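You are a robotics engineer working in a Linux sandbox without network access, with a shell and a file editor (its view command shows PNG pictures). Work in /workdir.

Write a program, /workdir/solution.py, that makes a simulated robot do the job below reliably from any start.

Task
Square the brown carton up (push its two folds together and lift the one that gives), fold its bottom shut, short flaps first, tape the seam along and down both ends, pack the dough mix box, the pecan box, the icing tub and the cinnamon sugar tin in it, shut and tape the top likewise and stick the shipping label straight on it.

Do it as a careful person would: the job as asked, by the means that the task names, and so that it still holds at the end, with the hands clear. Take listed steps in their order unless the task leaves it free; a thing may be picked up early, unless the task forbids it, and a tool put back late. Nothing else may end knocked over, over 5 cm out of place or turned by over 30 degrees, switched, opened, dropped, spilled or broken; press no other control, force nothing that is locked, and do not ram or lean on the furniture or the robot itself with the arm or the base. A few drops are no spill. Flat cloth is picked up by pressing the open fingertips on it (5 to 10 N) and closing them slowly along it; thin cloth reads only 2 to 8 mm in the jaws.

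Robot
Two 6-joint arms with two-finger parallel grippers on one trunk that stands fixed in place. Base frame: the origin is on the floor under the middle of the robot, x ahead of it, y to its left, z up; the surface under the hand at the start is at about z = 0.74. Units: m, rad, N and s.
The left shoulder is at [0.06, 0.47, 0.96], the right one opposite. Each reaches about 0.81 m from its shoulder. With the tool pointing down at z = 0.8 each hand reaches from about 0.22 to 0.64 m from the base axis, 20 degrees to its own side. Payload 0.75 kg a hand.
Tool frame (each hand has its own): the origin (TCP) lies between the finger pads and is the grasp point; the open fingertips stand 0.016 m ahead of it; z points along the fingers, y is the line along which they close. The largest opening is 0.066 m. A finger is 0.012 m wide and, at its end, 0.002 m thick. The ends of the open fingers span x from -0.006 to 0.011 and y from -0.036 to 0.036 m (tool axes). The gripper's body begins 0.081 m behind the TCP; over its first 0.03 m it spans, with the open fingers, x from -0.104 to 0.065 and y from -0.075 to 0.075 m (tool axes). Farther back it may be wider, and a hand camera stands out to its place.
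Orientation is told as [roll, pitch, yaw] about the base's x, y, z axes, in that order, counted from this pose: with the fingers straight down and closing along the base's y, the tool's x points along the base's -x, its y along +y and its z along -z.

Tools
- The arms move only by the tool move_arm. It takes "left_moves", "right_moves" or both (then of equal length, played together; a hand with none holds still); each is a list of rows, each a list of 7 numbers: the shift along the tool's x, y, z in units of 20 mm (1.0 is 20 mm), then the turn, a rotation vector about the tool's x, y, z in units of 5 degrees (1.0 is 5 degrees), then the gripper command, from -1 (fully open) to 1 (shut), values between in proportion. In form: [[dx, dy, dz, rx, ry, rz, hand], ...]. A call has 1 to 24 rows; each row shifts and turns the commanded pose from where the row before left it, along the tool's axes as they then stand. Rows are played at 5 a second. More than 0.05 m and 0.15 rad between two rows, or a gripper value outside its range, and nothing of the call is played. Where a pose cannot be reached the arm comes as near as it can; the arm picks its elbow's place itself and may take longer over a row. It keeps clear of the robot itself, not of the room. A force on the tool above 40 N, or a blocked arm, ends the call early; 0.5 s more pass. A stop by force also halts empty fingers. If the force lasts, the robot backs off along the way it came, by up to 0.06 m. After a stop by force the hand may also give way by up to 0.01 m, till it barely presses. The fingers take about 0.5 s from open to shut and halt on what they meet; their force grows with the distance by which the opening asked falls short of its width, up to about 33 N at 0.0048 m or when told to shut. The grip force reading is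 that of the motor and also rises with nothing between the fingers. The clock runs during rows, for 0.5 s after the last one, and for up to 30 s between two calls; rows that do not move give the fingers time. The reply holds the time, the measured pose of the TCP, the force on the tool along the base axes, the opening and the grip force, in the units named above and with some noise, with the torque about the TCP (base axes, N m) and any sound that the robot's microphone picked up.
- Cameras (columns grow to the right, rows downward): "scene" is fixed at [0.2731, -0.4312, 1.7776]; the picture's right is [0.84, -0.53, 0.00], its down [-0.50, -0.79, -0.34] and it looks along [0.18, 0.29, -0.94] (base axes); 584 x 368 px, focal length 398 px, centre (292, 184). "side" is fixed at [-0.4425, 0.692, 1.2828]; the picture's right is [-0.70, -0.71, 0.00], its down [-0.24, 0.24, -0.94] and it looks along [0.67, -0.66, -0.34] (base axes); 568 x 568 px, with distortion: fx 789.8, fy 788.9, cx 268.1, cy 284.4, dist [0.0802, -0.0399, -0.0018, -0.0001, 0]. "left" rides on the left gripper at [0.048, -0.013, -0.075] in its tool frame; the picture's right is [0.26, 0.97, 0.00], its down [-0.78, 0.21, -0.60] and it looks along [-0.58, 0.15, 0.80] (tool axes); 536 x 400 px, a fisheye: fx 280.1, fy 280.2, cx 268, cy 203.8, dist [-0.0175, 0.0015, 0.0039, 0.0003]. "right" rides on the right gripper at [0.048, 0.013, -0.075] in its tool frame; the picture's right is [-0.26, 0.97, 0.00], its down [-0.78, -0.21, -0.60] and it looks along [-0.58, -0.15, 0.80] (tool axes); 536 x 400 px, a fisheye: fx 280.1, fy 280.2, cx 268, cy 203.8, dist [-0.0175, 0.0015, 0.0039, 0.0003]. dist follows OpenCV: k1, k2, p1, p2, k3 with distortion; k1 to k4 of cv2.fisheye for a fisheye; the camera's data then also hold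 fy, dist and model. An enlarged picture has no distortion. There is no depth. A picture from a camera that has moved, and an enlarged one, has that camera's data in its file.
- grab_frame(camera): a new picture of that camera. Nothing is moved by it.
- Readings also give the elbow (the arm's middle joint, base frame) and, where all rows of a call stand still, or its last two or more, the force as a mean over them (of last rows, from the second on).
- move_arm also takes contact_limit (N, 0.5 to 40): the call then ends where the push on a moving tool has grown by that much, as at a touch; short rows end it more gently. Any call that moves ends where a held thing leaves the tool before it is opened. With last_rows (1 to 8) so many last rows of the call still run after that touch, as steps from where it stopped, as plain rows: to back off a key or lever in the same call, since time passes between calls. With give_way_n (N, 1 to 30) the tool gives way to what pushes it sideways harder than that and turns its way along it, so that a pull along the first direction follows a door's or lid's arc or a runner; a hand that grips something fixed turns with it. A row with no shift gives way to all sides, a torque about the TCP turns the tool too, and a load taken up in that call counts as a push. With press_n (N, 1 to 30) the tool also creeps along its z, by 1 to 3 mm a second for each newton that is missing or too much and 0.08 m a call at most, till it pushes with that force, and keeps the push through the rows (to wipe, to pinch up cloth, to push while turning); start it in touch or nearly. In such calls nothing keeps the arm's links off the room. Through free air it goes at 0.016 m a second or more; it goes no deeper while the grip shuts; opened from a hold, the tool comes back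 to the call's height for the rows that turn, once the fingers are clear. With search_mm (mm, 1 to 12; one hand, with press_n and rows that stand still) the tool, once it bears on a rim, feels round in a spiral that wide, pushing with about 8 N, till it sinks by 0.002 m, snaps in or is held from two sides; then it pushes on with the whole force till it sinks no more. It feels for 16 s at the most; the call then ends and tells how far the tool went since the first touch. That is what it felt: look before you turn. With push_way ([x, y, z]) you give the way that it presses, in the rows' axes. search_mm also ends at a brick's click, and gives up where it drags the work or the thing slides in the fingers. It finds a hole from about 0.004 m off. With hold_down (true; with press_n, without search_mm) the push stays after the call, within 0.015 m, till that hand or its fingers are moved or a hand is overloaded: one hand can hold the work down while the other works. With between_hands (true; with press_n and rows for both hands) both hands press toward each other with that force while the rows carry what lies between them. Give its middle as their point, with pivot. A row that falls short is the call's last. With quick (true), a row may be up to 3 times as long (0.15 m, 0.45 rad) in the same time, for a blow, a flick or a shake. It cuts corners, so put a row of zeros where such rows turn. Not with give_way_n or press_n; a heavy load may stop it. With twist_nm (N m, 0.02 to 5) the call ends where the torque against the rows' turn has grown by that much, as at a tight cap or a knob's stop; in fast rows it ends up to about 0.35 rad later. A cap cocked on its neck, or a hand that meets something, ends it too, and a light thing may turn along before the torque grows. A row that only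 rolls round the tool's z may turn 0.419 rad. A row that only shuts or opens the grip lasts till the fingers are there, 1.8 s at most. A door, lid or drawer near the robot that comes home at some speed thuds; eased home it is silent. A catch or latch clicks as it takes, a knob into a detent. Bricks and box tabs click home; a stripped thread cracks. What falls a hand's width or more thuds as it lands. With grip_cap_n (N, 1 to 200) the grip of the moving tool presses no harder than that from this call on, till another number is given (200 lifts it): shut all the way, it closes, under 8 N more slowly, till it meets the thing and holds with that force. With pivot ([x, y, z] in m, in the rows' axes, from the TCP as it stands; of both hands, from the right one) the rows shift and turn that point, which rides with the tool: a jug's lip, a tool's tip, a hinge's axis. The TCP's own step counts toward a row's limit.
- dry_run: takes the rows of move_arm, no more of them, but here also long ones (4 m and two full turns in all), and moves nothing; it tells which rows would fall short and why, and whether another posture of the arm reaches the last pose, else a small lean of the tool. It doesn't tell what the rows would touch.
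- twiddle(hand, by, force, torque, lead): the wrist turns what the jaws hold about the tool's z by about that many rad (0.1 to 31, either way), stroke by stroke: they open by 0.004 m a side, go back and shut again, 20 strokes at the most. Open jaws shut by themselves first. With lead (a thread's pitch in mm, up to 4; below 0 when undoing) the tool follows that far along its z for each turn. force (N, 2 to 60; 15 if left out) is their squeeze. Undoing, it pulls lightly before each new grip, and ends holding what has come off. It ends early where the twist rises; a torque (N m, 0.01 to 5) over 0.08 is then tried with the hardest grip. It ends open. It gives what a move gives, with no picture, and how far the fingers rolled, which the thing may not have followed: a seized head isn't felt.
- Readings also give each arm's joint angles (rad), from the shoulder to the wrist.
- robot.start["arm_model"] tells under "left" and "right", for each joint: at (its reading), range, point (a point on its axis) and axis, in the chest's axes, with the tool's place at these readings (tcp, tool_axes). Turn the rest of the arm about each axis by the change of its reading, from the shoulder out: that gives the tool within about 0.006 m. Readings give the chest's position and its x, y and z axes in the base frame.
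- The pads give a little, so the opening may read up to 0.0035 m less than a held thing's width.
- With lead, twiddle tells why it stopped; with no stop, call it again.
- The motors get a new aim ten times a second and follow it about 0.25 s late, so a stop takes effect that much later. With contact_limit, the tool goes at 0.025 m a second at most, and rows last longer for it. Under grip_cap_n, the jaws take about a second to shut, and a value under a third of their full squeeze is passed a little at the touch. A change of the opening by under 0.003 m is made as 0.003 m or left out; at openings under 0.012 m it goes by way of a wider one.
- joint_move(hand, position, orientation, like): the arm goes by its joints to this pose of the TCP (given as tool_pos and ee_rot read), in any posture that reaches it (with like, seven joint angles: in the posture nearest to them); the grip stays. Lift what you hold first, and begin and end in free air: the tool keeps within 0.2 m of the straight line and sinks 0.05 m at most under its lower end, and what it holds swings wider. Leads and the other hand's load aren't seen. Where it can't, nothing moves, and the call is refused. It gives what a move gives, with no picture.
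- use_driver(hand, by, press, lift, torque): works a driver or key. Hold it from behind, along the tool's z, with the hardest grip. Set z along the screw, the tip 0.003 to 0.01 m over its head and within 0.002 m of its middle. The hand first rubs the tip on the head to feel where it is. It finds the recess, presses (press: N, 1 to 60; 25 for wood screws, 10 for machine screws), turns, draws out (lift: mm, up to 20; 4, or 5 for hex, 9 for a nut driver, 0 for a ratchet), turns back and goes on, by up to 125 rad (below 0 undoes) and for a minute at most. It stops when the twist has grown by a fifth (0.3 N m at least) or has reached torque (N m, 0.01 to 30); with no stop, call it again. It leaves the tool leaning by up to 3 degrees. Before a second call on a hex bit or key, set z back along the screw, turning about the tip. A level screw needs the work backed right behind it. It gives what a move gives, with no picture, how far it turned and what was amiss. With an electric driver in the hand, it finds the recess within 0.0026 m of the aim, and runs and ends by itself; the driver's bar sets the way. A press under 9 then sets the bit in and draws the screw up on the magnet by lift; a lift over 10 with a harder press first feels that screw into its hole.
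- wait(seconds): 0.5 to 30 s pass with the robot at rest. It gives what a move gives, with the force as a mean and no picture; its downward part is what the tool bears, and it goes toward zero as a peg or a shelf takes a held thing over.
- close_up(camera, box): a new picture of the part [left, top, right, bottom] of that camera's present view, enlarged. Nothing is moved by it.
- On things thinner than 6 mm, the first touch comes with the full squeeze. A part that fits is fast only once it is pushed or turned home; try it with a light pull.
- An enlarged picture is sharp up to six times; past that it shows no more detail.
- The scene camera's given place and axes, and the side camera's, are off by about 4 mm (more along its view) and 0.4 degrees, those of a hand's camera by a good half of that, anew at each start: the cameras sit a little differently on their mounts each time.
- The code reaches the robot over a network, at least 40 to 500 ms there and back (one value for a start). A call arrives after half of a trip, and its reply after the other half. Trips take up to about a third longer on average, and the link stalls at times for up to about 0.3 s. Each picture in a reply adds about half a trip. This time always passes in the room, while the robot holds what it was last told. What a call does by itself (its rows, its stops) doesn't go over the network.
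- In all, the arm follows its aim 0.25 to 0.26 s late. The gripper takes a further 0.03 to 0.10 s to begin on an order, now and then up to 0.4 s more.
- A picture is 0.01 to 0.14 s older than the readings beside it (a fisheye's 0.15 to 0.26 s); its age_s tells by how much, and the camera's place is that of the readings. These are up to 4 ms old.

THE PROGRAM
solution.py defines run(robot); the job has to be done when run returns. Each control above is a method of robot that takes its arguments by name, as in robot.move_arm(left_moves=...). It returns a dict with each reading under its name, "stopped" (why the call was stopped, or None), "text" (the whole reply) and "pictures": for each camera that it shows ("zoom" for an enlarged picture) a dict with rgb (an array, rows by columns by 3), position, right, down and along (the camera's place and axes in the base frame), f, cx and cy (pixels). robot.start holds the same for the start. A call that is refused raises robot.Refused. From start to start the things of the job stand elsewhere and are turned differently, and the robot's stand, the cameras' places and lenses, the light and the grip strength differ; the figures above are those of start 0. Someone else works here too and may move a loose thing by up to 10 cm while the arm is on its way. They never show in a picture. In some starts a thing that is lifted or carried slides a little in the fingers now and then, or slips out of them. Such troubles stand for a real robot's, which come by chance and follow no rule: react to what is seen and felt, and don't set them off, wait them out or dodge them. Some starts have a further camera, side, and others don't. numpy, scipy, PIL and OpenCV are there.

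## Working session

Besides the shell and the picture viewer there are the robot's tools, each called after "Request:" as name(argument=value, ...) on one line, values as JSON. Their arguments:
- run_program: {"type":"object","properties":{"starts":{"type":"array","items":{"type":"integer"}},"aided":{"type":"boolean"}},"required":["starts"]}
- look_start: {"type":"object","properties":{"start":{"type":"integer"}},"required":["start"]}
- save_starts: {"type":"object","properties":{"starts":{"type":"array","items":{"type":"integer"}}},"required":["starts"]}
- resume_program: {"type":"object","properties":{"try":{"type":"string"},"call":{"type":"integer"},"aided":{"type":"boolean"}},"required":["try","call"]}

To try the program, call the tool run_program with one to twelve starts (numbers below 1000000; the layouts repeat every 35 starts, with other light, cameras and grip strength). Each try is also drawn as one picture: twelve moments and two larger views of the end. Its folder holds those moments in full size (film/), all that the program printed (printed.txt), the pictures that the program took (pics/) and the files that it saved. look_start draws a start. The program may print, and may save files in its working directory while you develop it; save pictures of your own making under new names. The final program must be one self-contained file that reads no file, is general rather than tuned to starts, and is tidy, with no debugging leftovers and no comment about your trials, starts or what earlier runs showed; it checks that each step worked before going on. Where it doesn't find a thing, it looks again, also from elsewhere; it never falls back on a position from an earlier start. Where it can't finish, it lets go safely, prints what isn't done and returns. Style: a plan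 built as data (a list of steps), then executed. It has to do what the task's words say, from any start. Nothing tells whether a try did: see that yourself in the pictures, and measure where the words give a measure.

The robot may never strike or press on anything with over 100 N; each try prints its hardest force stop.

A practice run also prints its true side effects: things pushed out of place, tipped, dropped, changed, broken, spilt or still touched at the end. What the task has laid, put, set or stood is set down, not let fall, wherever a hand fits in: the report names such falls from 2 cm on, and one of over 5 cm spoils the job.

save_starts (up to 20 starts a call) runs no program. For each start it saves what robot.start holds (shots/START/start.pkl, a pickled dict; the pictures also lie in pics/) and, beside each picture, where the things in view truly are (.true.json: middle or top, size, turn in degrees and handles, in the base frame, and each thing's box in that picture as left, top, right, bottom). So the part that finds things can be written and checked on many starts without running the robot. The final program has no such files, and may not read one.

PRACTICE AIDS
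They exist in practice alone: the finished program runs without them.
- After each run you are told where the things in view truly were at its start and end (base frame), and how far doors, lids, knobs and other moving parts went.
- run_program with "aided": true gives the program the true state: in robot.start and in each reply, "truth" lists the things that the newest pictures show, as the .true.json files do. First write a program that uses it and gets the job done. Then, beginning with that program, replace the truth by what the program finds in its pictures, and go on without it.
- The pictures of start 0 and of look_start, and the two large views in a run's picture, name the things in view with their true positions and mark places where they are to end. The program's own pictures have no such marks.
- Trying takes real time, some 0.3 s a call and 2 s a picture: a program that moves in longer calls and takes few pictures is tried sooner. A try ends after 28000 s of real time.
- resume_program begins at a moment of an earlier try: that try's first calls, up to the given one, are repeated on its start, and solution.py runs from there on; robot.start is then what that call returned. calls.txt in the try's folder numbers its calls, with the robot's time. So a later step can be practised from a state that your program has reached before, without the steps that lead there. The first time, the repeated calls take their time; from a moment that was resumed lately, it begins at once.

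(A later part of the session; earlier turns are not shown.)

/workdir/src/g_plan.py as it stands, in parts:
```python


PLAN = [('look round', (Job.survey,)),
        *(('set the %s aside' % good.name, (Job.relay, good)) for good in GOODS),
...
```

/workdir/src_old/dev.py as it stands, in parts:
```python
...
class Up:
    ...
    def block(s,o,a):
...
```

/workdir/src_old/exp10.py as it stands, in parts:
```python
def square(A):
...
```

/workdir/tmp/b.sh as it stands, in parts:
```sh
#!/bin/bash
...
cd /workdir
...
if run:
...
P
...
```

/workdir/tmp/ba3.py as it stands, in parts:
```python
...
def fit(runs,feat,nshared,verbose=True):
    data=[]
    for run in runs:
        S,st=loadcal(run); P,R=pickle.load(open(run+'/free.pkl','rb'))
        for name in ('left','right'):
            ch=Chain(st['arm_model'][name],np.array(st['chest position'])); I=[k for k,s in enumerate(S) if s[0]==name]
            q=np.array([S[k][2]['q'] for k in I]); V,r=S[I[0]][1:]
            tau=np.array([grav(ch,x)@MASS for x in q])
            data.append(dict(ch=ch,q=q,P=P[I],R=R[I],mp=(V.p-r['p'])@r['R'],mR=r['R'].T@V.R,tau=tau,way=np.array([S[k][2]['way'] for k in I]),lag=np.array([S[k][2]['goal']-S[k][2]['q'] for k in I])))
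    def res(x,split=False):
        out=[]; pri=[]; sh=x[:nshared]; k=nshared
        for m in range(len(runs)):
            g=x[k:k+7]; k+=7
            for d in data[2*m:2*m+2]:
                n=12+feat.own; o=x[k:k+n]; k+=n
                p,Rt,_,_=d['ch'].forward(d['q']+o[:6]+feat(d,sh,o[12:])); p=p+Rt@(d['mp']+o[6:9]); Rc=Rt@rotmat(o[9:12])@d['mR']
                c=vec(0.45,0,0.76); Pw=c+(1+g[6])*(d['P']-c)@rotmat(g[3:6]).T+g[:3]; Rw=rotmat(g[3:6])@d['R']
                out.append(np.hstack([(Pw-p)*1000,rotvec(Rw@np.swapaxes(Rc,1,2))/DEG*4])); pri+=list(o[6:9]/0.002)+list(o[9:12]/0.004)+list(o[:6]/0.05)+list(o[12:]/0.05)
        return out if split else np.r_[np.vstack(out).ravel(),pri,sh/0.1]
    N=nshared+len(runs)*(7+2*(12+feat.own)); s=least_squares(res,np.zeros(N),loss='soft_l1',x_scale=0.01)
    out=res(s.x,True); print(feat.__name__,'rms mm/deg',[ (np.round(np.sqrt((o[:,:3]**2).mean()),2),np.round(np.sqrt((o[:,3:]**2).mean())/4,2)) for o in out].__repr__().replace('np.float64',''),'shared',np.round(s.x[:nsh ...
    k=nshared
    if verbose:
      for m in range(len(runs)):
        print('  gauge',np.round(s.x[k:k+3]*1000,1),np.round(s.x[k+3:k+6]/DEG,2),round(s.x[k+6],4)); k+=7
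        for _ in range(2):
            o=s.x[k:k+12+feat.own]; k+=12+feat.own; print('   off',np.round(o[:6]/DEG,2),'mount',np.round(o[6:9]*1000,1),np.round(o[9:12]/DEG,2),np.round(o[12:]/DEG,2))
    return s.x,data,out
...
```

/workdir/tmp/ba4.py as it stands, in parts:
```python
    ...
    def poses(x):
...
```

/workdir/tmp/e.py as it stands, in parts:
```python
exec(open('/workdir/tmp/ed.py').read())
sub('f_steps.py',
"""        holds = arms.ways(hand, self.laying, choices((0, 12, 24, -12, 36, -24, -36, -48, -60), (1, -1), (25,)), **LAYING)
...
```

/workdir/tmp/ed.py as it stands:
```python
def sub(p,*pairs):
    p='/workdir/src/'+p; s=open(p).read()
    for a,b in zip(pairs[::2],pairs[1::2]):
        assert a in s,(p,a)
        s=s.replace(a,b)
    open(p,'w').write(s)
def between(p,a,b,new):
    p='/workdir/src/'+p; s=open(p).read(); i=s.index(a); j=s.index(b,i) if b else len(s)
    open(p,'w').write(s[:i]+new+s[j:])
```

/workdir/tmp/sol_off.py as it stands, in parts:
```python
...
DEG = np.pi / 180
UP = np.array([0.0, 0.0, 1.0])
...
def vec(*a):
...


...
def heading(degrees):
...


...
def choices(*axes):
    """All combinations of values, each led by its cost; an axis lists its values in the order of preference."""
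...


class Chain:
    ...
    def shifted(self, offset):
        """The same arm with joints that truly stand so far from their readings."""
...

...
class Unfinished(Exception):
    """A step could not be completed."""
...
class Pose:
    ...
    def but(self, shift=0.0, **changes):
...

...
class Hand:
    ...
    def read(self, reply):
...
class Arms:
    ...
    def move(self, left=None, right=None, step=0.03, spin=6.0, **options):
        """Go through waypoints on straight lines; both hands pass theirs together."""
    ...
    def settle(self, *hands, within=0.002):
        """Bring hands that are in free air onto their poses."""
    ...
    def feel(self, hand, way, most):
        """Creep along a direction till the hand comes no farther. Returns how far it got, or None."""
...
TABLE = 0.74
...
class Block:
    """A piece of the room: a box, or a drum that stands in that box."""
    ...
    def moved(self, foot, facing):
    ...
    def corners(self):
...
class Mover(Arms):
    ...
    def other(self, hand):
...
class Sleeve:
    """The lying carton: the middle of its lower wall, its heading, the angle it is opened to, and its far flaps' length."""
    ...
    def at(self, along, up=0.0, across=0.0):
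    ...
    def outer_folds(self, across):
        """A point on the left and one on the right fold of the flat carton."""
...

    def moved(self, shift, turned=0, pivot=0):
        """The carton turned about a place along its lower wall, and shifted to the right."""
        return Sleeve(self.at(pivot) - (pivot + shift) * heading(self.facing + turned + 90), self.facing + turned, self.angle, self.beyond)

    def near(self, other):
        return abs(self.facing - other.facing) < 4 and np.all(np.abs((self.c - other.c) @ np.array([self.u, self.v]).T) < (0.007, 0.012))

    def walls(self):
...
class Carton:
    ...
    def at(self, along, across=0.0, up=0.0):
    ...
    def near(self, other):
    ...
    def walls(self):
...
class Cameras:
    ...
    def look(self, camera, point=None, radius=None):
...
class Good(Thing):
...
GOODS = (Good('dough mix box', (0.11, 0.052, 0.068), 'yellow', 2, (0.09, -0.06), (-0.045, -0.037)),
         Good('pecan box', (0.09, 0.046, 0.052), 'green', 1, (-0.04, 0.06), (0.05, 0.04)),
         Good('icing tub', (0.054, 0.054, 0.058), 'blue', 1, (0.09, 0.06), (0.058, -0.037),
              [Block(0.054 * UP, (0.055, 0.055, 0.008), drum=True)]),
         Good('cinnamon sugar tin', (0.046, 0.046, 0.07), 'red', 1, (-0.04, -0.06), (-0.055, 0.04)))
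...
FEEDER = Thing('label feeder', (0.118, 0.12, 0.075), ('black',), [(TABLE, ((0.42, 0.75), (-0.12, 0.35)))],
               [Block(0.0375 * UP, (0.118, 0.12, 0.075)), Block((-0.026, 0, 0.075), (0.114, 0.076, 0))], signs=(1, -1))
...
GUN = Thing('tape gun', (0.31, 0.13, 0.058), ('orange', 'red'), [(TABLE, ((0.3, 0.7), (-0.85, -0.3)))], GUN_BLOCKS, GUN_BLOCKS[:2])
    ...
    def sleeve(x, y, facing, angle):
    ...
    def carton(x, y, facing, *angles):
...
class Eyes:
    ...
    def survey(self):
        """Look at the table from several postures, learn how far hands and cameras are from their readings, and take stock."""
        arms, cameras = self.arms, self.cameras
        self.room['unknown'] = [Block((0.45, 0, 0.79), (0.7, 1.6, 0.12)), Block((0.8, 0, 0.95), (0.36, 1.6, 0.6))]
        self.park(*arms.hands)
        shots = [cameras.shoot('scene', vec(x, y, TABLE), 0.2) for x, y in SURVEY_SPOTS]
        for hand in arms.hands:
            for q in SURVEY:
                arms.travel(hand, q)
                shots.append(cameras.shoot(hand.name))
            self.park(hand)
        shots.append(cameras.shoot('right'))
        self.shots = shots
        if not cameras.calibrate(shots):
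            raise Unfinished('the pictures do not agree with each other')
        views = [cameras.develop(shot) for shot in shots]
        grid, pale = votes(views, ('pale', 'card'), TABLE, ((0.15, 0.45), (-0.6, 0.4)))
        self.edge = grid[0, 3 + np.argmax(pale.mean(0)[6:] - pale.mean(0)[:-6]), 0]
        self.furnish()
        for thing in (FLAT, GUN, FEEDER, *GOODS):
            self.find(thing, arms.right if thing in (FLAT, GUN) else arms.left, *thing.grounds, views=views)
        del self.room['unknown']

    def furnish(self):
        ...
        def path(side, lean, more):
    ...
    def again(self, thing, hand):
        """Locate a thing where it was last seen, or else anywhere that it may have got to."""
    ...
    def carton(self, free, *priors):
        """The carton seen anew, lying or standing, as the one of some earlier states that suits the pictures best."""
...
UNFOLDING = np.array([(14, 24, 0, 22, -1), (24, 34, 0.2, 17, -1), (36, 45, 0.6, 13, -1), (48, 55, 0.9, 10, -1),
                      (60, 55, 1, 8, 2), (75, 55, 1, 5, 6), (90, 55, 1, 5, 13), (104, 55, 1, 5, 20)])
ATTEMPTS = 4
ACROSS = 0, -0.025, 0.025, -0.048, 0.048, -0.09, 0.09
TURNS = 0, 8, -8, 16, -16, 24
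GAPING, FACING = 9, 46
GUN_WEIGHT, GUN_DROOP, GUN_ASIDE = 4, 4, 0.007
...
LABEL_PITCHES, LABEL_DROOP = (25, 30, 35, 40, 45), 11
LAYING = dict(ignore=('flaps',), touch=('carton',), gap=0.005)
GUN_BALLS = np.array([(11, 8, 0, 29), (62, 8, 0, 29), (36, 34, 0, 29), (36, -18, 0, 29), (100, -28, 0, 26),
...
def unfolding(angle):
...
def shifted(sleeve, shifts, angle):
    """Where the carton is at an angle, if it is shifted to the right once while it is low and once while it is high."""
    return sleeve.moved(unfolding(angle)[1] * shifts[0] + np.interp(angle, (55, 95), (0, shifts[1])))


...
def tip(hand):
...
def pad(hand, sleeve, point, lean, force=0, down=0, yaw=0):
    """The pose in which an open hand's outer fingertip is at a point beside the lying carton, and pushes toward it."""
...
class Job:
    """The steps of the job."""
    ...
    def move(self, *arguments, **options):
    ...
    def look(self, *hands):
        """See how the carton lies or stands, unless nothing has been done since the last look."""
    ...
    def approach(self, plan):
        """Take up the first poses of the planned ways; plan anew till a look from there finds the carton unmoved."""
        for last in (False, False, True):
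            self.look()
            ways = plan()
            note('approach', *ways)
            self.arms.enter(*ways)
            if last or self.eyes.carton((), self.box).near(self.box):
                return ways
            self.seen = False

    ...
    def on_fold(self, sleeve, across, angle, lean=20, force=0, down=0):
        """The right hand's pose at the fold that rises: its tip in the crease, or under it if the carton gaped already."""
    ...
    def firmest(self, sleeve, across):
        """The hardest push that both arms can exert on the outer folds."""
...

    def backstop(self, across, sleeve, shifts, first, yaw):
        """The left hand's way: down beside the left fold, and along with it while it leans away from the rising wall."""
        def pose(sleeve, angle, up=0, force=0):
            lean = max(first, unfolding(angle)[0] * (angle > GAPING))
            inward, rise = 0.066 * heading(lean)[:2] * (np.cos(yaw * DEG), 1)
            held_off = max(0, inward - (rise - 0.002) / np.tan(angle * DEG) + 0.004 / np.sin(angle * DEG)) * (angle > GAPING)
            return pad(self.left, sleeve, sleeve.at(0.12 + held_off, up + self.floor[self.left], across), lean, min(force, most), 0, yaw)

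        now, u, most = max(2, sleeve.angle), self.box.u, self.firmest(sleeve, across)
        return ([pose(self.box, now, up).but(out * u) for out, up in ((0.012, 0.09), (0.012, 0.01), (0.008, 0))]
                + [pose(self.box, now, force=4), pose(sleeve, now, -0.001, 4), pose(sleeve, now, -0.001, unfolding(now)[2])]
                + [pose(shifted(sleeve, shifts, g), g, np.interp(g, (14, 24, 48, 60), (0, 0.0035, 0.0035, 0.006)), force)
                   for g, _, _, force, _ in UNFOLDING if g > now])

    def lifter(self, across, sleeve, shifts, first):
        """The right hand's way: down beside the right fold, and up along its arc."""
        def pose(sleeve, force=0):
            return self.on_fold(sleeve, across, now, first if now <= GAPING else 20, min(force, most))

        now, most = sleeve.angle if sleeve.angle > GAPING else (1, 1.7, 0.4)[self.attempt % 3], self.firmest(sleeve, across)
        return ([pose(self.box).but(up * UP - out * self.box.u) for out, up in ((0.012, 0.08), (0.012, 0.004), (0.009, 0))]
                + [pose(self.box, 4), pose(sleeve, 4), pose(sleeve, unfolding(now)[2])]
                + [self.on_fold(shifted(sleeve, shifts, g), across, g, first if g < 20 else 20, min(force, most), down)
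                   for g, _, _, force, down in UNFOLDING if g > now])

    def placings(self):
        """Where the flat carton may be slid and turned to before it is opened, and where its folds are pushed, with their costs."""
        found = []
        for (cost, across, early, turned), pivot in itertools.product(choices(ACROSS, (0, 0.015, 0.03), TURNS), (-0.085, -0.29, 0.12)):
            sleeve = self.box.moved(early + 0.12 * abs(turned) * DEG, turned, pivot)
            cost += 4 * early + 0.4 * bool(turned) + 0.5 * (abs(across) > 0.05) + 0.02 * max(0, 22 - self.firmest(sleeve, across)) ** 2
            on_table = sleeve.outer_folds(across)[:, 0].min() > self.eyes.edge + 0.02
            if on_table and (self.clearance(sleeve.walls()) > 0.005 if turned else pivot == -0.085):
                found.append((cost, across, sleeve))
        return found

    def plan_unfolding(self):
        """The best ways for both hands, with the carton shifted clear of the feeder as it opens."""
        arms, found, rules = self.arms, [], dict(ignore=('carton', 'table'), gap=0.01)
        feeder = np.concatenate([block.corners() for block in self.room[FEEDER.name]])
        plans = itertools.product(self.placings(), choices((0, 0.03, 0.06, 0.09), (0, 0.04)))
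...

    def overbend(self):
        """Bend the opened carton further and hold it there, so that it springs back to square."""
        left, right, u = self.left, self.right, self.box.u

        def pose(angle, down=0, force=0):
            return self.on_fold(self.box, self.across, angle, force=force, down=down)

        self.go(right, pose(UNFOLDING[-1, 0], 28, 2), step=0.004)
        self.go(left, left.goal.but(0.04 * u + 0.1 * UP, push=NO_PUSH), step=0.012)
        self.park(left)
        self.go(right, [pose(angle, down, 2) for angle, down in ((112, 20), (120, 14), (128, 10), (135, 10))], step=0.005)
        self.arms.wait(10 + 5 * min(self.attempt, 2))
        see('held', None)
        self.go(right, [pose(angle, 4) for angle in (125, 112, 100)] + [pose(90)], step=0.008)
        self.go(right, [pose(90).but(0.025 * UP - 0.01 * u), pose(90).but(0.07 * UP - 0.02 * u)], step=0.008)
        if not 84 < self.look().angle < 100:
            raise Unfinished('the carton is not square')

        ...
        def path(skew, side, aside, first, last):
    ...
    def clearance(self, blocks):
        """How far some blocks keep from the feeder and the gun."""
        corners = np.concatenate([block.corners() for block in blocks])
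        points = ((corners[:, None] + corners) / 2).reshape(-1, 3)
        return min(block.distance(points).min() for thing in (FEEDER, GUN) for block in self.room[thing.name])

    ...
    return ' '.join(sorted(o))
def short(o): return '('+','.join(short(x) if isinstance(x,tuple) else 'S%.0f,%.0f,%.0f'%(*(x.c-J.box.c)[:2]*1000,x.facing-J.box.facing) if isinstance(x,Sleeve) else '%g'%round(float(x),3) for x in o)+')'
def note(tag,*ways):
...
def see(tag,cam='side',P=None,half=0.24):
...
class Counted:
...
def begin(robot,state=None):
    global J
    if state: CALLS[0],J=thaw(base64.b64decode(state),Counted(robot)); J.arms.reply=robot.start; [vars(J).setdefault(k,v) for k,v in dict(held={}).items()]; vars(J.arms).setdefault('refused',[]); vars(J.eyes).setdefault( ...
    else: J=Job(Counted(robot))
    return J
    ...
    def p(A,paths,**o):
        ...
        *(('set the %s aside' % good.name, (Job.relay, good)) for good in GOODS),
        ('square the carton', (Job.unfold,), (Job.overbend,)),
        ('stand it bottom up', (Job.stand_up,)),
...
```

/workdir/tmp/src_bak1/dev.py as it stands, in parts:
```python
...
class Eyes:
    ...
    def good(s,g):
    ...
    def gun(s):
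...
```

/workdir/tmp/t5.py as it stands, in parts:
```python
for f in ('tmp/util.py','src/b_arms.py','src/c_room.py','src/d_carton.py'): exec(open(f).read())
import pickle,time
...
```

```bash
cd /workdir && rm -rf tmp/src_bak3 && cp -r src tmp/src_bak3 && python3 - <<'P'
exec(open('/workdir/tmp/ed.py').read())
sub('f_steps.py','''ACROSS = 0, -0.025, 0.025, -0.048, 0.048, -0.09, 0.09
TURNS = 0, 8, -8, 16, -16, 24
''','')
between('f_steps.py','    def backstop(self','    def overbend(self','''    def backstop(self, across, sleeve, shifts, first, yaw):
        """The left hand's way: down beside the left fold, and along with it while it leans away from the rising wall."""
        def pose(sleeve, angle, up=0, force=0):
            lean = max(first, unfolding(angle)[0] * (angle > GAPING))
            inward, rise = 0.066 * heading(lean)[:2] * (np.cos(yaw * DEG), 1)
            held_off = max(0, inward - (rise - 0.002) / np.tan(angle * DEG) + 0.004 / np.sin(angle * DEG)) * (angle > GAPING)
            return pad(self.left, sleeve, sleeve.at(0.12 + held_off, up + self.floor[self.left], across), lean, min(force, most), 0, yaw)

        now, most = max(2, sleeve.angle), self.firmest(sleeve, across)
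        return ([pose(sleeve, now, up).but(out * sleeve.u) for out, up in ((0.012, 0.09), (0.012, 0.01), (0.008, 0))]
                + [pose(sleeve, now, -0.001, force) for force in (4, unfolding(now)[2])]
                + [pose(shifted(sleeve, shifts, g), g, np.interp(g, (14, 24, 48, 60), (0, 0.0035, 0.0035, 0.006)), force)
                   for g, _, _, force, _ in UNFOLDING if g > now])

    def lifter(self, across, sleeve, shifts, first):
        """The right hand's way: down beside the right fold, and up along its arc."""
        def pose(force=0):
            return self.on_fold(sleeve, across, now, first if now <= GAPING else 20, min(force, most))

        now, most = sleeve.angle if sleeve.angle > GAPING else (1, 1.7, 0.4)[self.attempt % 3], self.firmest(sleeve, across)
        return ([pose().but(up * UP - out * sleeve.u) for out, up in ((0.012, 0.08), (0.012, 0.004), (0.009, 0))]
                + [pose(4), pose(unfolding(now)[2])]
                + [self.on_fold(shifted(sleeve, shifts, g), across, g, first if g < 20 else 20, min(force, most), down)
                   for g, _, _, force, down in UNFOLDING if g > now])

    def openings(self, sleeve):
        """The merit of the best ways to open a lying carton, shifted clear of the feeder as it rises, and these ways."""
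        arms, best = self.arms, (-np.inf, None)
        feeder = np.concatenate([block.corners() for block in self.room[FEEDER.name]])
        needed = max([0, sleeve.c[1] + 0.08] + [0.13 + p[2] - p @ sleeve.u for p in feeder - sleeve.c if abs(p @ sleeve.v) < 0.15])
        for cost, across, middle, more in sorted((cost + 4 * middle + 0.02 * max(0, 22 - self.firmest(sleeve, across)) ** 2, across, middle, more)
                                                 for cost, across, middle, more in choices((0, -0.025, 0.025), (0, 0.03, 0.06, 0.09), (0, 0.04))):
            if best[0] > 3.3 - 1.5 * cost:
                break
            shared = across, sleeve, (middle, max(0, needed - middle) + more)
            rights = arms.ways(self.right, self.lifter, [(c, *shared, lean) for c, lean in choices((20, 12, 5))], **BESIDE)
            options = [(c, *shared, *own) for c, *own in choices((24, 16, 34, 8, 45, 55), (0, 15, 30, 45))]
            lefts = rights and arms.ways(self.left, self.backstop, options, **BESIDE)
            if lefts and lefts[0].merit + rights[0].merit - cost > best[0]:
                best = lefts[0].merit + rights[0].merit - cost, (lefts[0], rights[0])
        return best

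    def flank(self, hand, track, across, lean, yaw):
        """A hand's way down beside an outer fold of the flat carton, along with it through a track, and up again."""
        def pose(sleeve, out=0, up=0, force=0):
            fold = sleeve.outer_folds(across)[int(hand is self.right)] + (0.004 - 0.003 * hand.side + self.floor[hand]) * UP
            return pad(hand, sleeve, fold + hand.side * out * sleeve.u + up * UP, lean, force, 0, yaw)

        return ([pose(track[0], 0.014, 0.085), pose(track[0], 0.014, 0.006), pose(track[0], 0.009)]
                + [pose(sleeve, force=4) for sleeve in track] + [pose(track[-1], 0.014, 0.002), pose(track[-1], 0.014, 0.085)])

    def slidings(self):
        """Ways that slide and turn the flat carton to where it opens better; none if it lies well as it is."""
        box, best = self.box, (self.openings(self.box)[0] + 0.3, ())
        room = min(0.012, self.clearance(box.walls()) - 0.002)
        for cost, facing, nearer, aside in sorted(choices((9, 4, 14, -2), (0, 0.02, 0.04, 0.07), (0, -0.02, 0.02, -0.04, 0.04))):
            if best[0] > 3.2 - cost:
                break
            track = [box.slid(part * vec(-nearer, aside, 0), part * (facing - box.facing)) for part in np.linspace(0, 1, 6)]
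            if (self.firmest(track[-1], 0) < 21 or track[-1].outer_folds(-0.07)[:, 0].min() < self.eyes.edge
                    or min(self.clearance(sleeve.walls()) for sleeve in track) < room):
                continue
            ways = [self.arms.ways(hand, self.flank, [
                (cost + 0.3 * (abs(across) > 0.05), hand, track, across, *rest) for cost, across, *rest in choices(
                    hand.side * vec(0, -0.025, -0.1), (20, 14, 30, 45), hand.side * vec(0, 20, -20, 40))
                if box.outer_folds(across)[int(hand is self.right), 0] > self.eyes.edge + 0.025], **BESIDE) for hand in self.arms.hands]
            if all(ways):
                merit = self.openings(track[-1])[0] - cost + 0.3 * (ways[0][0].merit + ways[1][0].merit - 4)
                best = max(best, (merit, (ways[0][0], ways[1][0])), key=lambda entry: entry[0])
        return best[1]

    def feel_table(self, ways, hands):
        """Lower both hands beside the folds, and learn at what readings some of them meet the table."""
        self.move(*(way.poses[1] for way in ways), step=0.015)
        self.arms.settle(*self.arms.hands)
        for hand in hands:
            if self.arms.feel(hand, -UP, 0.024) is None or tip(hand)[2] > TABLE + 0.008:
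                raise Unfinished('the table is not felt beside the carton')
            self.floor[hand] = tip(hand)[2] - TABLE

    def line_up(self):
        """Bring the flat carton to where both arms can push its folds firmly."""
        for _ in range(3):
            self.floor = dict.fromkeys(self.arms.hands, 0)
            ways = self.look().angle <= GAPING and self.approach(self.slidings)
            if not ways:
                return
            self.feel_table(ways, self.arms.hands)
            paths = [self.flank(*way.option) for way in ways]
            self.move(*(path[2] for path in paths), step=0.005)
            self.move(*(path[3:-2] for path in paths), step=0.005, spin=1.5)
            see('slid', None)
            self.move(*(path[-2:] for path in paths), step=0.01)
            self.expected, self.box = [self.box], ways[0].option[1][-1]

    def unfold(self):
        """Push the two outer folds together, and lift the one that gives till the carton is past square."""
        def plan():
            found = self.openings(self.box)[1]
            if not found:
                raise Unfinished('there is no room for the hands at the folds')
            return found

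        arms, left, right = self.arms, self.left, self.right
        self.floor = dict.fromkeys(arms.hands, 0)
        ways = self.approach(plan)
        flat = self.box.angle <= GAPING
        self.feel_table(ways, arms.hands[:1 + flat])
        paths = self.backstop(*ways[0].option), self.lifter(*ways[1].option)
        self.move(*(path[2] for path in paths), step=0.005)
        arms.settle(right, within=0.001)
        self.move(*(path[3:5] for path in paths), step=0.003)
        self.across, span = ways[0].option[0], np.linalg.norm(tip(left) - tip(right))
        see('pushed', 'scene', self.box.middle(), 0.3)
        for k in range(5, len(paths[0])):
            self.move(*(path[k] for path in paths), step=0.004 if k < 8 else 0.006, spin=1.5)
            if k in (6, 9): see('k%d %.4f' % (k, np.linalg.norm(tip(left) - tip(right)) - span), None)
            if flat and k == 6 and np.linalg.norm(tip(left) - tip(right)) > span - 0.004:
                self.move(*(path[5:2:-1] for path in paths), step=0.005)
                raise Unfinished('the fold does not give')
        self.box = self.box.slid((right.p - self.on_fold(self.box, self.across, UNFOLDING[-1, 0]).p) @ self.box.u * self.box.u)
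        self.room['carton'] = Sleeve(self.box.c, self.box.facing, UNFOLDING[-1, 0]).walls()

''')
sub('f_steps.py','''    return sleeve.moved(unfolding(angle)[1] * shifts[0] + np.interp(angle, (55, 95), (0, shifts[1])))''','''    return sleeve.slid(-(unfolding(angle)[1] * shifts[0] + np.interp(angle, (55, 95), (0, shifts[1]))) * sleeve.u)''',
"LAYING = dict(","BESIDE = dict(ignore=('carton', 'table'), gap=0.01)\nLAYING = dict(",
'''            if last or self.eyes.carton((), self.box).near(self.box):''','''            if last or not ways or self.eyes.carton((), self.box).near(self.box):''',
'''        """How far some blocks keep from the feeder and the gun."""''','''        """How far some blocks keep from the feeder, the gun and the board."""''',
'''for thing in (FEEDER, GUN) for block in self.room[thing.name])''','''for name in (FEEDER.name, GUN.name, 'board') for block in self.room[name])''')
between('d_carton.py','    def moved(self, shift','    def near(self, other):\n        return abs(self.facing - other.facing) < 4','''    def slid(self, shift, turned=0):
        """The carton shifted, and turned about the middle that it has while flat."""
        return Sleeve(self.at(-0.085) + shift + 0.085 * heading(self.facing + turned + 90), self.facing + turned, self.angle, self.beyond)

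''')
sub('e3_eyes.py','''        del self.room['unknown']
''','''        self.note_board()
        del self.room['unknown']

    def note_board(self):
        middle = np.mean([self.places[good.name][0] for good in GOODS], axis=0)
        self.room['board'] = [Block(-0.003 * UP, (0.21, 0.16, 0.005)).moved(middle, self.places[GOODS[0].name][1] - 3)]
''')
sub('g_plan.py',"(Job.unfold,), (Job.overbend,)","(Job.line_up,), (Job.unfold,), (Job.overbend,)")
sub('dev.py',"J.room.setdefault('mast'","J.room.setdefault('board',[Block((0.36,0.17,0.742),(0.16,0.16,0.005))]); J.room.setdefault('mast'",
"def short(o): return '('+','.join(short(x) if isinstance(x,tuple)","def short(o): return '('+','.join('' if isinstance(x,Hand) else short(x[-1:]) if isinstance(x,list) else short(x) if isinstance(x,tuple)")
P
sed -i 's/^    foot,facing=E.places\[.carton.\]; J.box/    E.note_board(); foot,facing=E.places["carton"]; J.box/' tmp/off.py
tmp/b.sh 0 23 && cp solution.py tmp/sol_off.py && time SOL=sol_off.py python3 tmp/off.py '
J.floor={J.left:0,J.right:0}
m,w=J.openings(J.box); OUT.append("m%.1f F%.0f cl%.0f"%(m,J.firmest(J.box,0),1000*J.clearance(J.box.walls())))
ws=J.slidings()
if ws:
    note("",*ws); g=ws[0].option[1][-1]; m,w=J.openings(g); OUT.append("-> m%.1f F%.0f"%(m,J.firmest(g,0))); J.box=g
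if w: note("",*w)
' 2>&1 | cut -c1-230
```

```text
0 m1.9 F16 cl65  (,(S-53,19,9),-0.025,45,40)0.8,(,(S-53,19,9),-0,20,-0)2.0 -> m3.5 F30  (0,S0,0,0,(0,0.06),45,0)1.5,(0,S0,0,0,(0,0.06),20)2.0 |9000  14s
1 m3.1 F24 cl18  (0,S0,0,0,(0,0.08),24,0)1.2,(0,S0,0,0,(0,0.08),20)2.0 |9000  0s
2 m2.7 F17 cl46  (,(S-13,-1,9),-0.1,30,20)1.4,(,(S-13,-1,9),-0,20,-0)2.0 -> m3.6 F25  (-0.025,S0,0,0,(0,0.034),45,0)1.7,(-0.025,S0,0,0,(0,0.034),20)2.0 |9000  1s
3 m3.2 F20 cl37  (-0.025,S0,0,0,(0,0.047),24,0)1.5,(-0.025,S0,0,0,(0,0.047),5)1.9 |9000  0s
4 m3.1 F23 cl18  (-0.025,S0,0,0,(0,0.068),24,0)1.2,(-0.025,S0,0,0,(0,0.068),20)2.0 |9000  0s
5 m1.3 F12 cl54  (,(S-31,-19,21),-0.1,30,0)1.4,(,(S-31,-19,21),-0,20,-0)2.0 -> m3.4 F22  (0,S0,0,0,(0,0),45,0)1.4,(0,S0,0,0,(0,0),20)2.0 |9000  1s
6 m3.3 F25 cl32  (0,S0,0,0,(0,0.045),24,0)1.3,(0,S0,0,0,(0,0.045),20)2.0 |9000  0s
7 m1.2 F12 cl47  (,(S-50,1,20),-0.1,30,40)1.3,(,(S-50,1,20),-0,20,-0)2.0 -> m3.6 F23  (0,S0,0,0,(0,0.04),45,0)1.7,(0,S0,0,0,(0,0.04),20)2.0 |9000  1s
8 m0.7 F12 cl17  (,(S-34,21,23),-0.1,30,40)1.2,(,(S-34,21,23),-0,14,-0)1.9 -> m3.7 F27  (0,S0,0,0,(0,0),45,0)1.7,(0,S0,0,0,(0,0),12)1.9 |9000  1s
9 m3.7 F20 cl19  (-0.025,S0,0,0,(0,0),45,0)1.7,(-0.025,S0,0,0,(0,0),20)2.0 |9000  0s
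10 m-inf F9 cl27  (,(S-63,15,45),-0.1,30,40)0.6,(,(S-63,15,45),-0,20,20)1.9 -> m3.6 F34  (0,S0,0,0,(0,0.065),34,0)1.7,(0,S0,0,0,(0,0.065),20)2.0 |9000  2s
11 m2.6 F22 cl11  (0,S0,0,0,(0.03,0),24,0)0.8,(0,S0,0,0,(0.03,0),20)2.0 |9000  5s
12 m-inf F13 cl11  (,(S-55,-18,24),-0.1,30,20)0.6,(,(S-55,-18,24),-0,20,-0)2.0 -> m3.5 F32  (0,S0,0,0,(0,0.04),34,0)1.6,(0,S0,0,0,(0,0.04),20)2.0 |9000  10s
13 m-inf F23 cl14 |9000  8s
14 m3.1 F31 cl42  (-0.025,S0,0,0,(0,0),45,30)1.3,(-0.025,S0,0,0,(0,0),5)1.9 |9000  1s
15 m2.9 F21 cl32  (-0.025,S0,0,0,(0,0.06),45,0)1.1,(-0.025,S0,0,0,(0,0.06),20)2.0 |9000  1s
16 m4.0 F25 cl46  (0,S0,0,0,(0,0.006),24,0)2.0,(0,S0,0,0,(0,0.006),20)2.0 |9000  0s
17 m3.3 F20 cl65  (-0.025,S0,0,0,(0,0.02),24,0)1.4,(-0.025,S0,0,0,(0,0.02),20)2.0 |9000  0s
18 m-inf F14 cl39  (,(S-83,40,9),-0.1,45,0)0.5,(,(S-83,40,9),-0,20,-0)2.0 -> m3.6 F28  (0,S0,0,0,(0,0),55,0)1.6,(0,S0,0,0,(0,0),20)2.0 |9000  22s
19 m2.2 F14 cl34  (,(S-23,-0,16),-0.1,30,20)1.4,(,(S-23,-0,16),-0,20,-40)1.8 -> m3.5 F23  (0,S0,0,0,(0,0),45,0)1.6,(0,S0,0,0,(0,0),12)1.9 |9000  0s
20 m-inf F23 cl24  (,(S-19,20,-1),-0.025,45,0)1.7,(,(S-19,20,-1),0.1,30,-40)0.7 -> m3.6 F24  (-0.025,S0,0,0,(0,0.056),34,0)1.7,(-0.025,S0,0,0,(0,0.056),5)1.9 |9000  7s
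21 m3.5 F31 cl65  (0,S0,0,0,(0,0.02),45,0)1.6,(0,S0,0,0,(0,0.02),12)1.9 |9000  0s
22 m3.2 F23 cl75  (0,S0,0,0,(0,0),55,30)1.2,(0,S0,0,0,(0,0),20)2.0 |9000  0s
23 m0.3 F11 cl33  (,(S-49,7,34),-0.1,20,40)1.3,(,(S-49,7,34),-0,20,-0)2.0 -> m3.9 F31  (0,S0,0,0,(0,0),24,0)1.9,(0,S0,0,0,(0,0),20)2.0 |9000  0s
24 m3.6 F28 cl9  (0,S0,0,0,(0,0.071),24,15)1.6,(0,S0,0,0,(0,0.071),20)2.0 |9000  0s
25 m2.6 F16 cl22  (,(S-32,1,22),-0.025,30,40)1.6,(,(S-32,1,22),-0,14,20)1.8 -> m3.3 F36  (0,S0,0,0,(0,0.026),24,0)1.4,(0,S0,0,0,(0,0.026),12)1.9 |9000  0s
26 m2.3 F15 cl41  (,(S-45,-0,17),-0.025,45,0)1.6,(,(S-45,-0,17),-0,14,20)0.9 -> m3.6 F27  (0,S0,0,0,(0,0.04),24,0)2.0,(0,S0,0,0,(0,0.04),5)1.7 |9000  1s
27 m3.1 F17 cl61  (-0.025,S0,0,0,(0,0.045),24,0)1.4,(-0.025,S0,0,0,(0,0.045),20)2.0 |9000  0s
28 m2.4 F15 cl23  (,(S-28,0,19),-0.1,20,20)1.5,(,(S-28,0,19),-0,14,-40)1.5 -> m3.5 F31  (0,S0,0,0,(0,0),34,0)1.6,(0,S0,0,0,(0,0),5)1.9 |9000  0s
29 m1.7 F14 cl26  (,(S-22,-1,15),-0.1,30,20)1.4,(,(S-22,-1,15),-0,20,-40)1.8 -> m3.6 F25  (-0.025,S0,0,0,(0,0),45,0)1.7,(-0.025,S0,0,0,(0,0),20)2.0 |9000  1s
30 m2.8 F17 cl52  (-0.025,S0,0,0,(0,0.04),45,0)1.2,(-0.025,S0,0,0,(0,0.04),20)2.0 |9000  0s
31 m2.2 F17 cl17  (,(S-51,25,-13),-0.025,45,0)1.0,(,(S-51,25,-13),-0,14,-0)1.8 -> m3.4 F26  (0,S0,0,0,(0,0.07),45,0)1.4,(0,S0,0,0,(0,0.07),20)2.0 |9000  3s
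32 m3.7 F31 cl56  (0,S0,0,0,(0,0),34,0)1.8,(0,S0,0,0,(0,0),20)2.0 |9000  0s
33 m3.6 F20 cl54  (-0.025,S0,0,0,(0,0.03),24,15)1.6,(-0.025,S0,0,0,(0,0.03),20)2.0 |9000  0s
34 m2.9 F20 cl105  (-0.025,S0,0,0,(0,0),55,0)1.0,(-0.025,S0,0,0,(0,0),20)2.0 |9000  1s
real	1m23.080s
user	1m22.824s
sys	0m0.153s
```

```bash
cd /workdir && S='[13,20,12]' V=1 SOL=sol_off.py python3 tmp/off.py '
J.floor={J.left:0,J.right:0}; B=J.box
feeder = np.concatenate([block.corners() for block in J.room[FEEDER.name]])
needed = max([0, B.c[1] + 0.08] + [0.13 + p[2] - p @ B.u for p in feeder - B.c if abs(p @ B.v) < 0.15])
print("needed",needed, "board", J.room["board"][0].distance(B.outer_folds(0)[0]), "feeder", J.room[FEEDER.name][0].distance(B.outer_folds(0)[0]))
for across in (0,-0.025):
  for mid in (0,0.06):
    sh=across,B,(mid,max(0,needed-mid))
    why(J.arms,J.left,J.backstop,[(c,*sh,*own) for c,*own in choices((24,16,34,8,45,55),(0,15,30,45))],**BESIDE)
    why(J.arms,J.right,J.lifter,[(c,*sh,l) for c,l in choices((20,12,5))],**BESIDE)
' 2>&1 | sed 's/<__main__[^>]*>//; s/np.float64//g' | cut -c1-170 | awk '/needed/{print; n=0; next} {if(n++%4==0)print}'
```

```text
needed 0 board 0.17360930333650876 feeder 0.17808923182641734
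    (0, , (0, 0), 55, 0) fl0 room 0.35@3 q5 25@0 jump 0.38 gap 27@12 [] q[ 47  50  86 106  25 -36]
    (0, , (0, 0), 5) fl0 room 0.58@2 q5 49@3 jump 0.28 gap -15@1 ['tape gun'] q[  5  37  95   7  49 -12]
    (0, , (0.06, 0), 55, 0) fl0 room 0.23@8 q5 22@8 jump 0.38 gap 36@3 [] q[ 50  57  70  87  22 -13]
    (0, , (0.06, 0), 5) fl1 room -0.07@12 q5 49@3 jump 0.27 gap -15@1 ['tape gun'] q[  19   22   87 -159  -71  179]
    (-0.025, , (0, 0), 55, 45) fl1 room 0.37@3 q5 26@0 jump 0.37 gap 65@12 [] q[ 65  49  89  74 -27  38]
    (-0.025, , (0, 0), 5) fl0 room 0.64@2 q5 46@3 jump 0.28 gap -10@2 ['tape gun'] q[  5  34 102   7  46 -13]
    (-0.025, , (0.06, 0), 55, 45) fl1 room 0.24@9 q5 26@0 jump 0.37 gap 68@2 [] q[ 66  57  70  97 -28  14]
    (-0.025, , (0.06, 0), 5) fl1 room -0.05@12 q5 46@3 jump 0.27 gap -10@2 ['tape gun'] q[  19   17   94 -159  -68  178]
13  |9000  1s
needed 0.03679055563684594 board 0.062231637878790096 feeder 0.10775358569594205
    (0, , (0, (0.03679055563684594)), 45, 0) fl0 room 0.24@3 q5 30@2 jump 0.54 gap 4@8 [] q[49 56 66 55 31 12]
    (0, , (0, (0.03679055563684594)), 5) fl0 room 0.70@2 q5 42@3 jump 0.30 gap -10@1 ['tape gun'] q[  1  30 109   7  42 -10]
    (0, , (0.06, 0), 34, 45) fl1 room 0.16@9 q5 18@12 jump 0.66 gap 27@12 [] q[ 63  61  61 106 -19  -3]
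    (0, , (0.06, 0), 5) fl0 room 0.70@2 q5 42@3 jump 0.31 gap -10@1 ['tape gun'] q[  1  30 109   7  42 -10]
    (-0.025, , (0, (0.03679055563684594)), 45, 0) fl0 room 0.28@3 q5 27@2 jump 0.59 gap 7@8 [] q[51 54 72 59 27  8]
    (-0.025, , (0, (0.03679055563684594)), 5) fl0 room 0.75@2 q5 39@3 jump 0.30 gap -10@1 ['tape gun'] q[  0  27 115   8  39 -11]
    (-0.025, , (0.06, 0), 34, 45) fl1 room 0.19@9 q5 20@12 jump 0.65 gap 30@12 [] q[ 66  59  65 100 -21   4]
    (-0.025, , (0.06, 0), 5) fl0 room 0.75@2 q5 39@3 jump 0.33 gap -10@1 ['tape gun'] q[  0  27 115   8  39 -11]
20  |9000  1s
needed 0 board 0.07857290660539441 feeder 0.09235101315417472
    (0, , (0, 0), 55, 45) fl0 room 0.24@3 q5 10@6 jump 0.73 gap -5@12 ['label feeder'] q[ 48  56  72 105  10 -23]
    (0, , (0, 0), 20) fl0 room 0.84@1 q5 32@3 jump 0.22 gap 75@2 [] q[ -6  20 130  38  33 -23]
    (0, , (0.06, 0), 55, 45) fl0 room 0.14@9 q5 7@8 jump 0.73 gap -3@1 ['label feeder'] q[53 62 58 50  8 36]
    (0, , (0.06, 0), 20) fl0 room 0.84@1 q5 32@3 jump 0.22 gap 75@2 [] q[ -6  20 130  38  33 -23]
    (-0.025, , (0, 0), 55, 45) fl0 room 0.29@3 q5 10@0 jump 0.81 gap -2@12 ['label feeder'] q[ 49  53  79 128  11 -45]
    (-0.025, , (0, 0), 20) fl0 room 0.75@1 q5 30@3 jump 0.26 gap 83@2 [] q[ -5  17 135  41  31 -26]
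    (-0.025, , (0.06, 0), 45, 30) fl0 room 0.17@7 q5 21@8 jump 0.62 gap -3@1 ['label feeder'] q[50 60 57 42 27 33]
    (-0.025, , (0.06, 0), 20) fl0 room 0.75@1 q5 30@3 jump 0.26 gap 83@2 [] q[ -5  17 135  41  31 -26]
12  |9000  1s
```

```bash
cd /workdir && python3 - <<'P'
exec(open('/workdir/tmp/ed.py').read())
sub('f_steps.py',"hand.side * vec(0, -0.025, -0.1), (20, 14, 30, 45), hand.side * vec(0, 20, -20, 40))","(0, -0.025, -0.1, 0.1), (20, 14, 30, 45), hand.side * vec(0, 20, -20, 40))")
P
tmp/b.sh 0 23 && cp solution.py tmp/sol_off.py && time S='[13,20,12,18,0,10,11]' SOL=sol_off.py python3 tmp/off.py '
J.floor={J.left:0,J.right:0}
m,w=J.openings(J.box); OUT.append("m%.1f F%.0f cl%.0f"%(m,J.firmest(J.box,0),1000*J.clearance(J.box.walls())))
ws=J.slidings()
if ws:
    note("",*ws); g=ws[0].option[1][-1]; m,w=J.openings(g); OUT.append("-> m%.1f F%.0f"%(m,J.firmest(g,0))); J.box=g
if w: note("",*w)
' 2>&1 | cut -c1-230; tmp/b.sh 0 6
```

```text
13 m-inf F23 cl14  (,(S-14,1,-4),0,30,0)1.8,(,(S-14,1,-4),-0.1,20,-0)1.6 -> m3.8 F27  (-0.025,S0,0,0,(0,0),24,0)1.9,(-0.025,S0,0,0,(0,0),12)1.9 |9000  1s
20 m-inf F23 cl24  (,(S-19,20,-1),-0.025,45,0)1.7,(,(S-19,20,-1),-0.1,20,-0)1.6 -> m3.6 F24  (-0.025,S0,0,0,(0,0.056),34,0)1.7,(-0.025,S0,0,0,(0,0.056),5)1.9 |9000  6s
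12 m-inf F13 cl11  (,(S-55,-18,24),-0.1,30,20)0.6,(,(S-55,-18,24),0,20,-0)2.0 -> m3.5 F32  (0,S0,0,0,(0,0.04),34,0)1.6,(0,S0,0,0,(0,0.04),20)2.0 |9000  11s
18 m-inf F14 cl39  (,(S-83,40,9),-0.1,45,0)0.5,(,(S-83,40,9),0,20,-0)2.0 -> m3.6 F28  (0,S0,0,0,(0,0),55,0)1.6,(0,S0,0,0,(0,0),20)2.0 |9000  24s
0 m1.9 F16 cl65  (,(S-53,19,9),-0.025,45,40)0.8,(,(S-53,19,9),0,20,-0)2.0 -> m3.5 F30  (0,S0,0,0,(0,0.06),45,0)1.5,(0,S0,0,0,(0,0.06),20)2.0 |9000  16s
10 m-inf F9 cl27  (,(S-63,15,45),-0.1,30,40)0.6,(,(S-63,15,45),0,20,20)1.9 -> m3.6 F34  (0,S0,0,0,(0,0.065),34,0)1.7,(0,S0,0,0,(0,0.065),20)2.0 |9000  2s
11 m2.6 F22 cl11  (0,S0,0,0,(0.03,0),24,0)0.8,(0,S0,0,0,(0.03,0),20)2.0 |9000  6s
real	1m6.877s
user	1m6.679s
sys	0m0.070s
```

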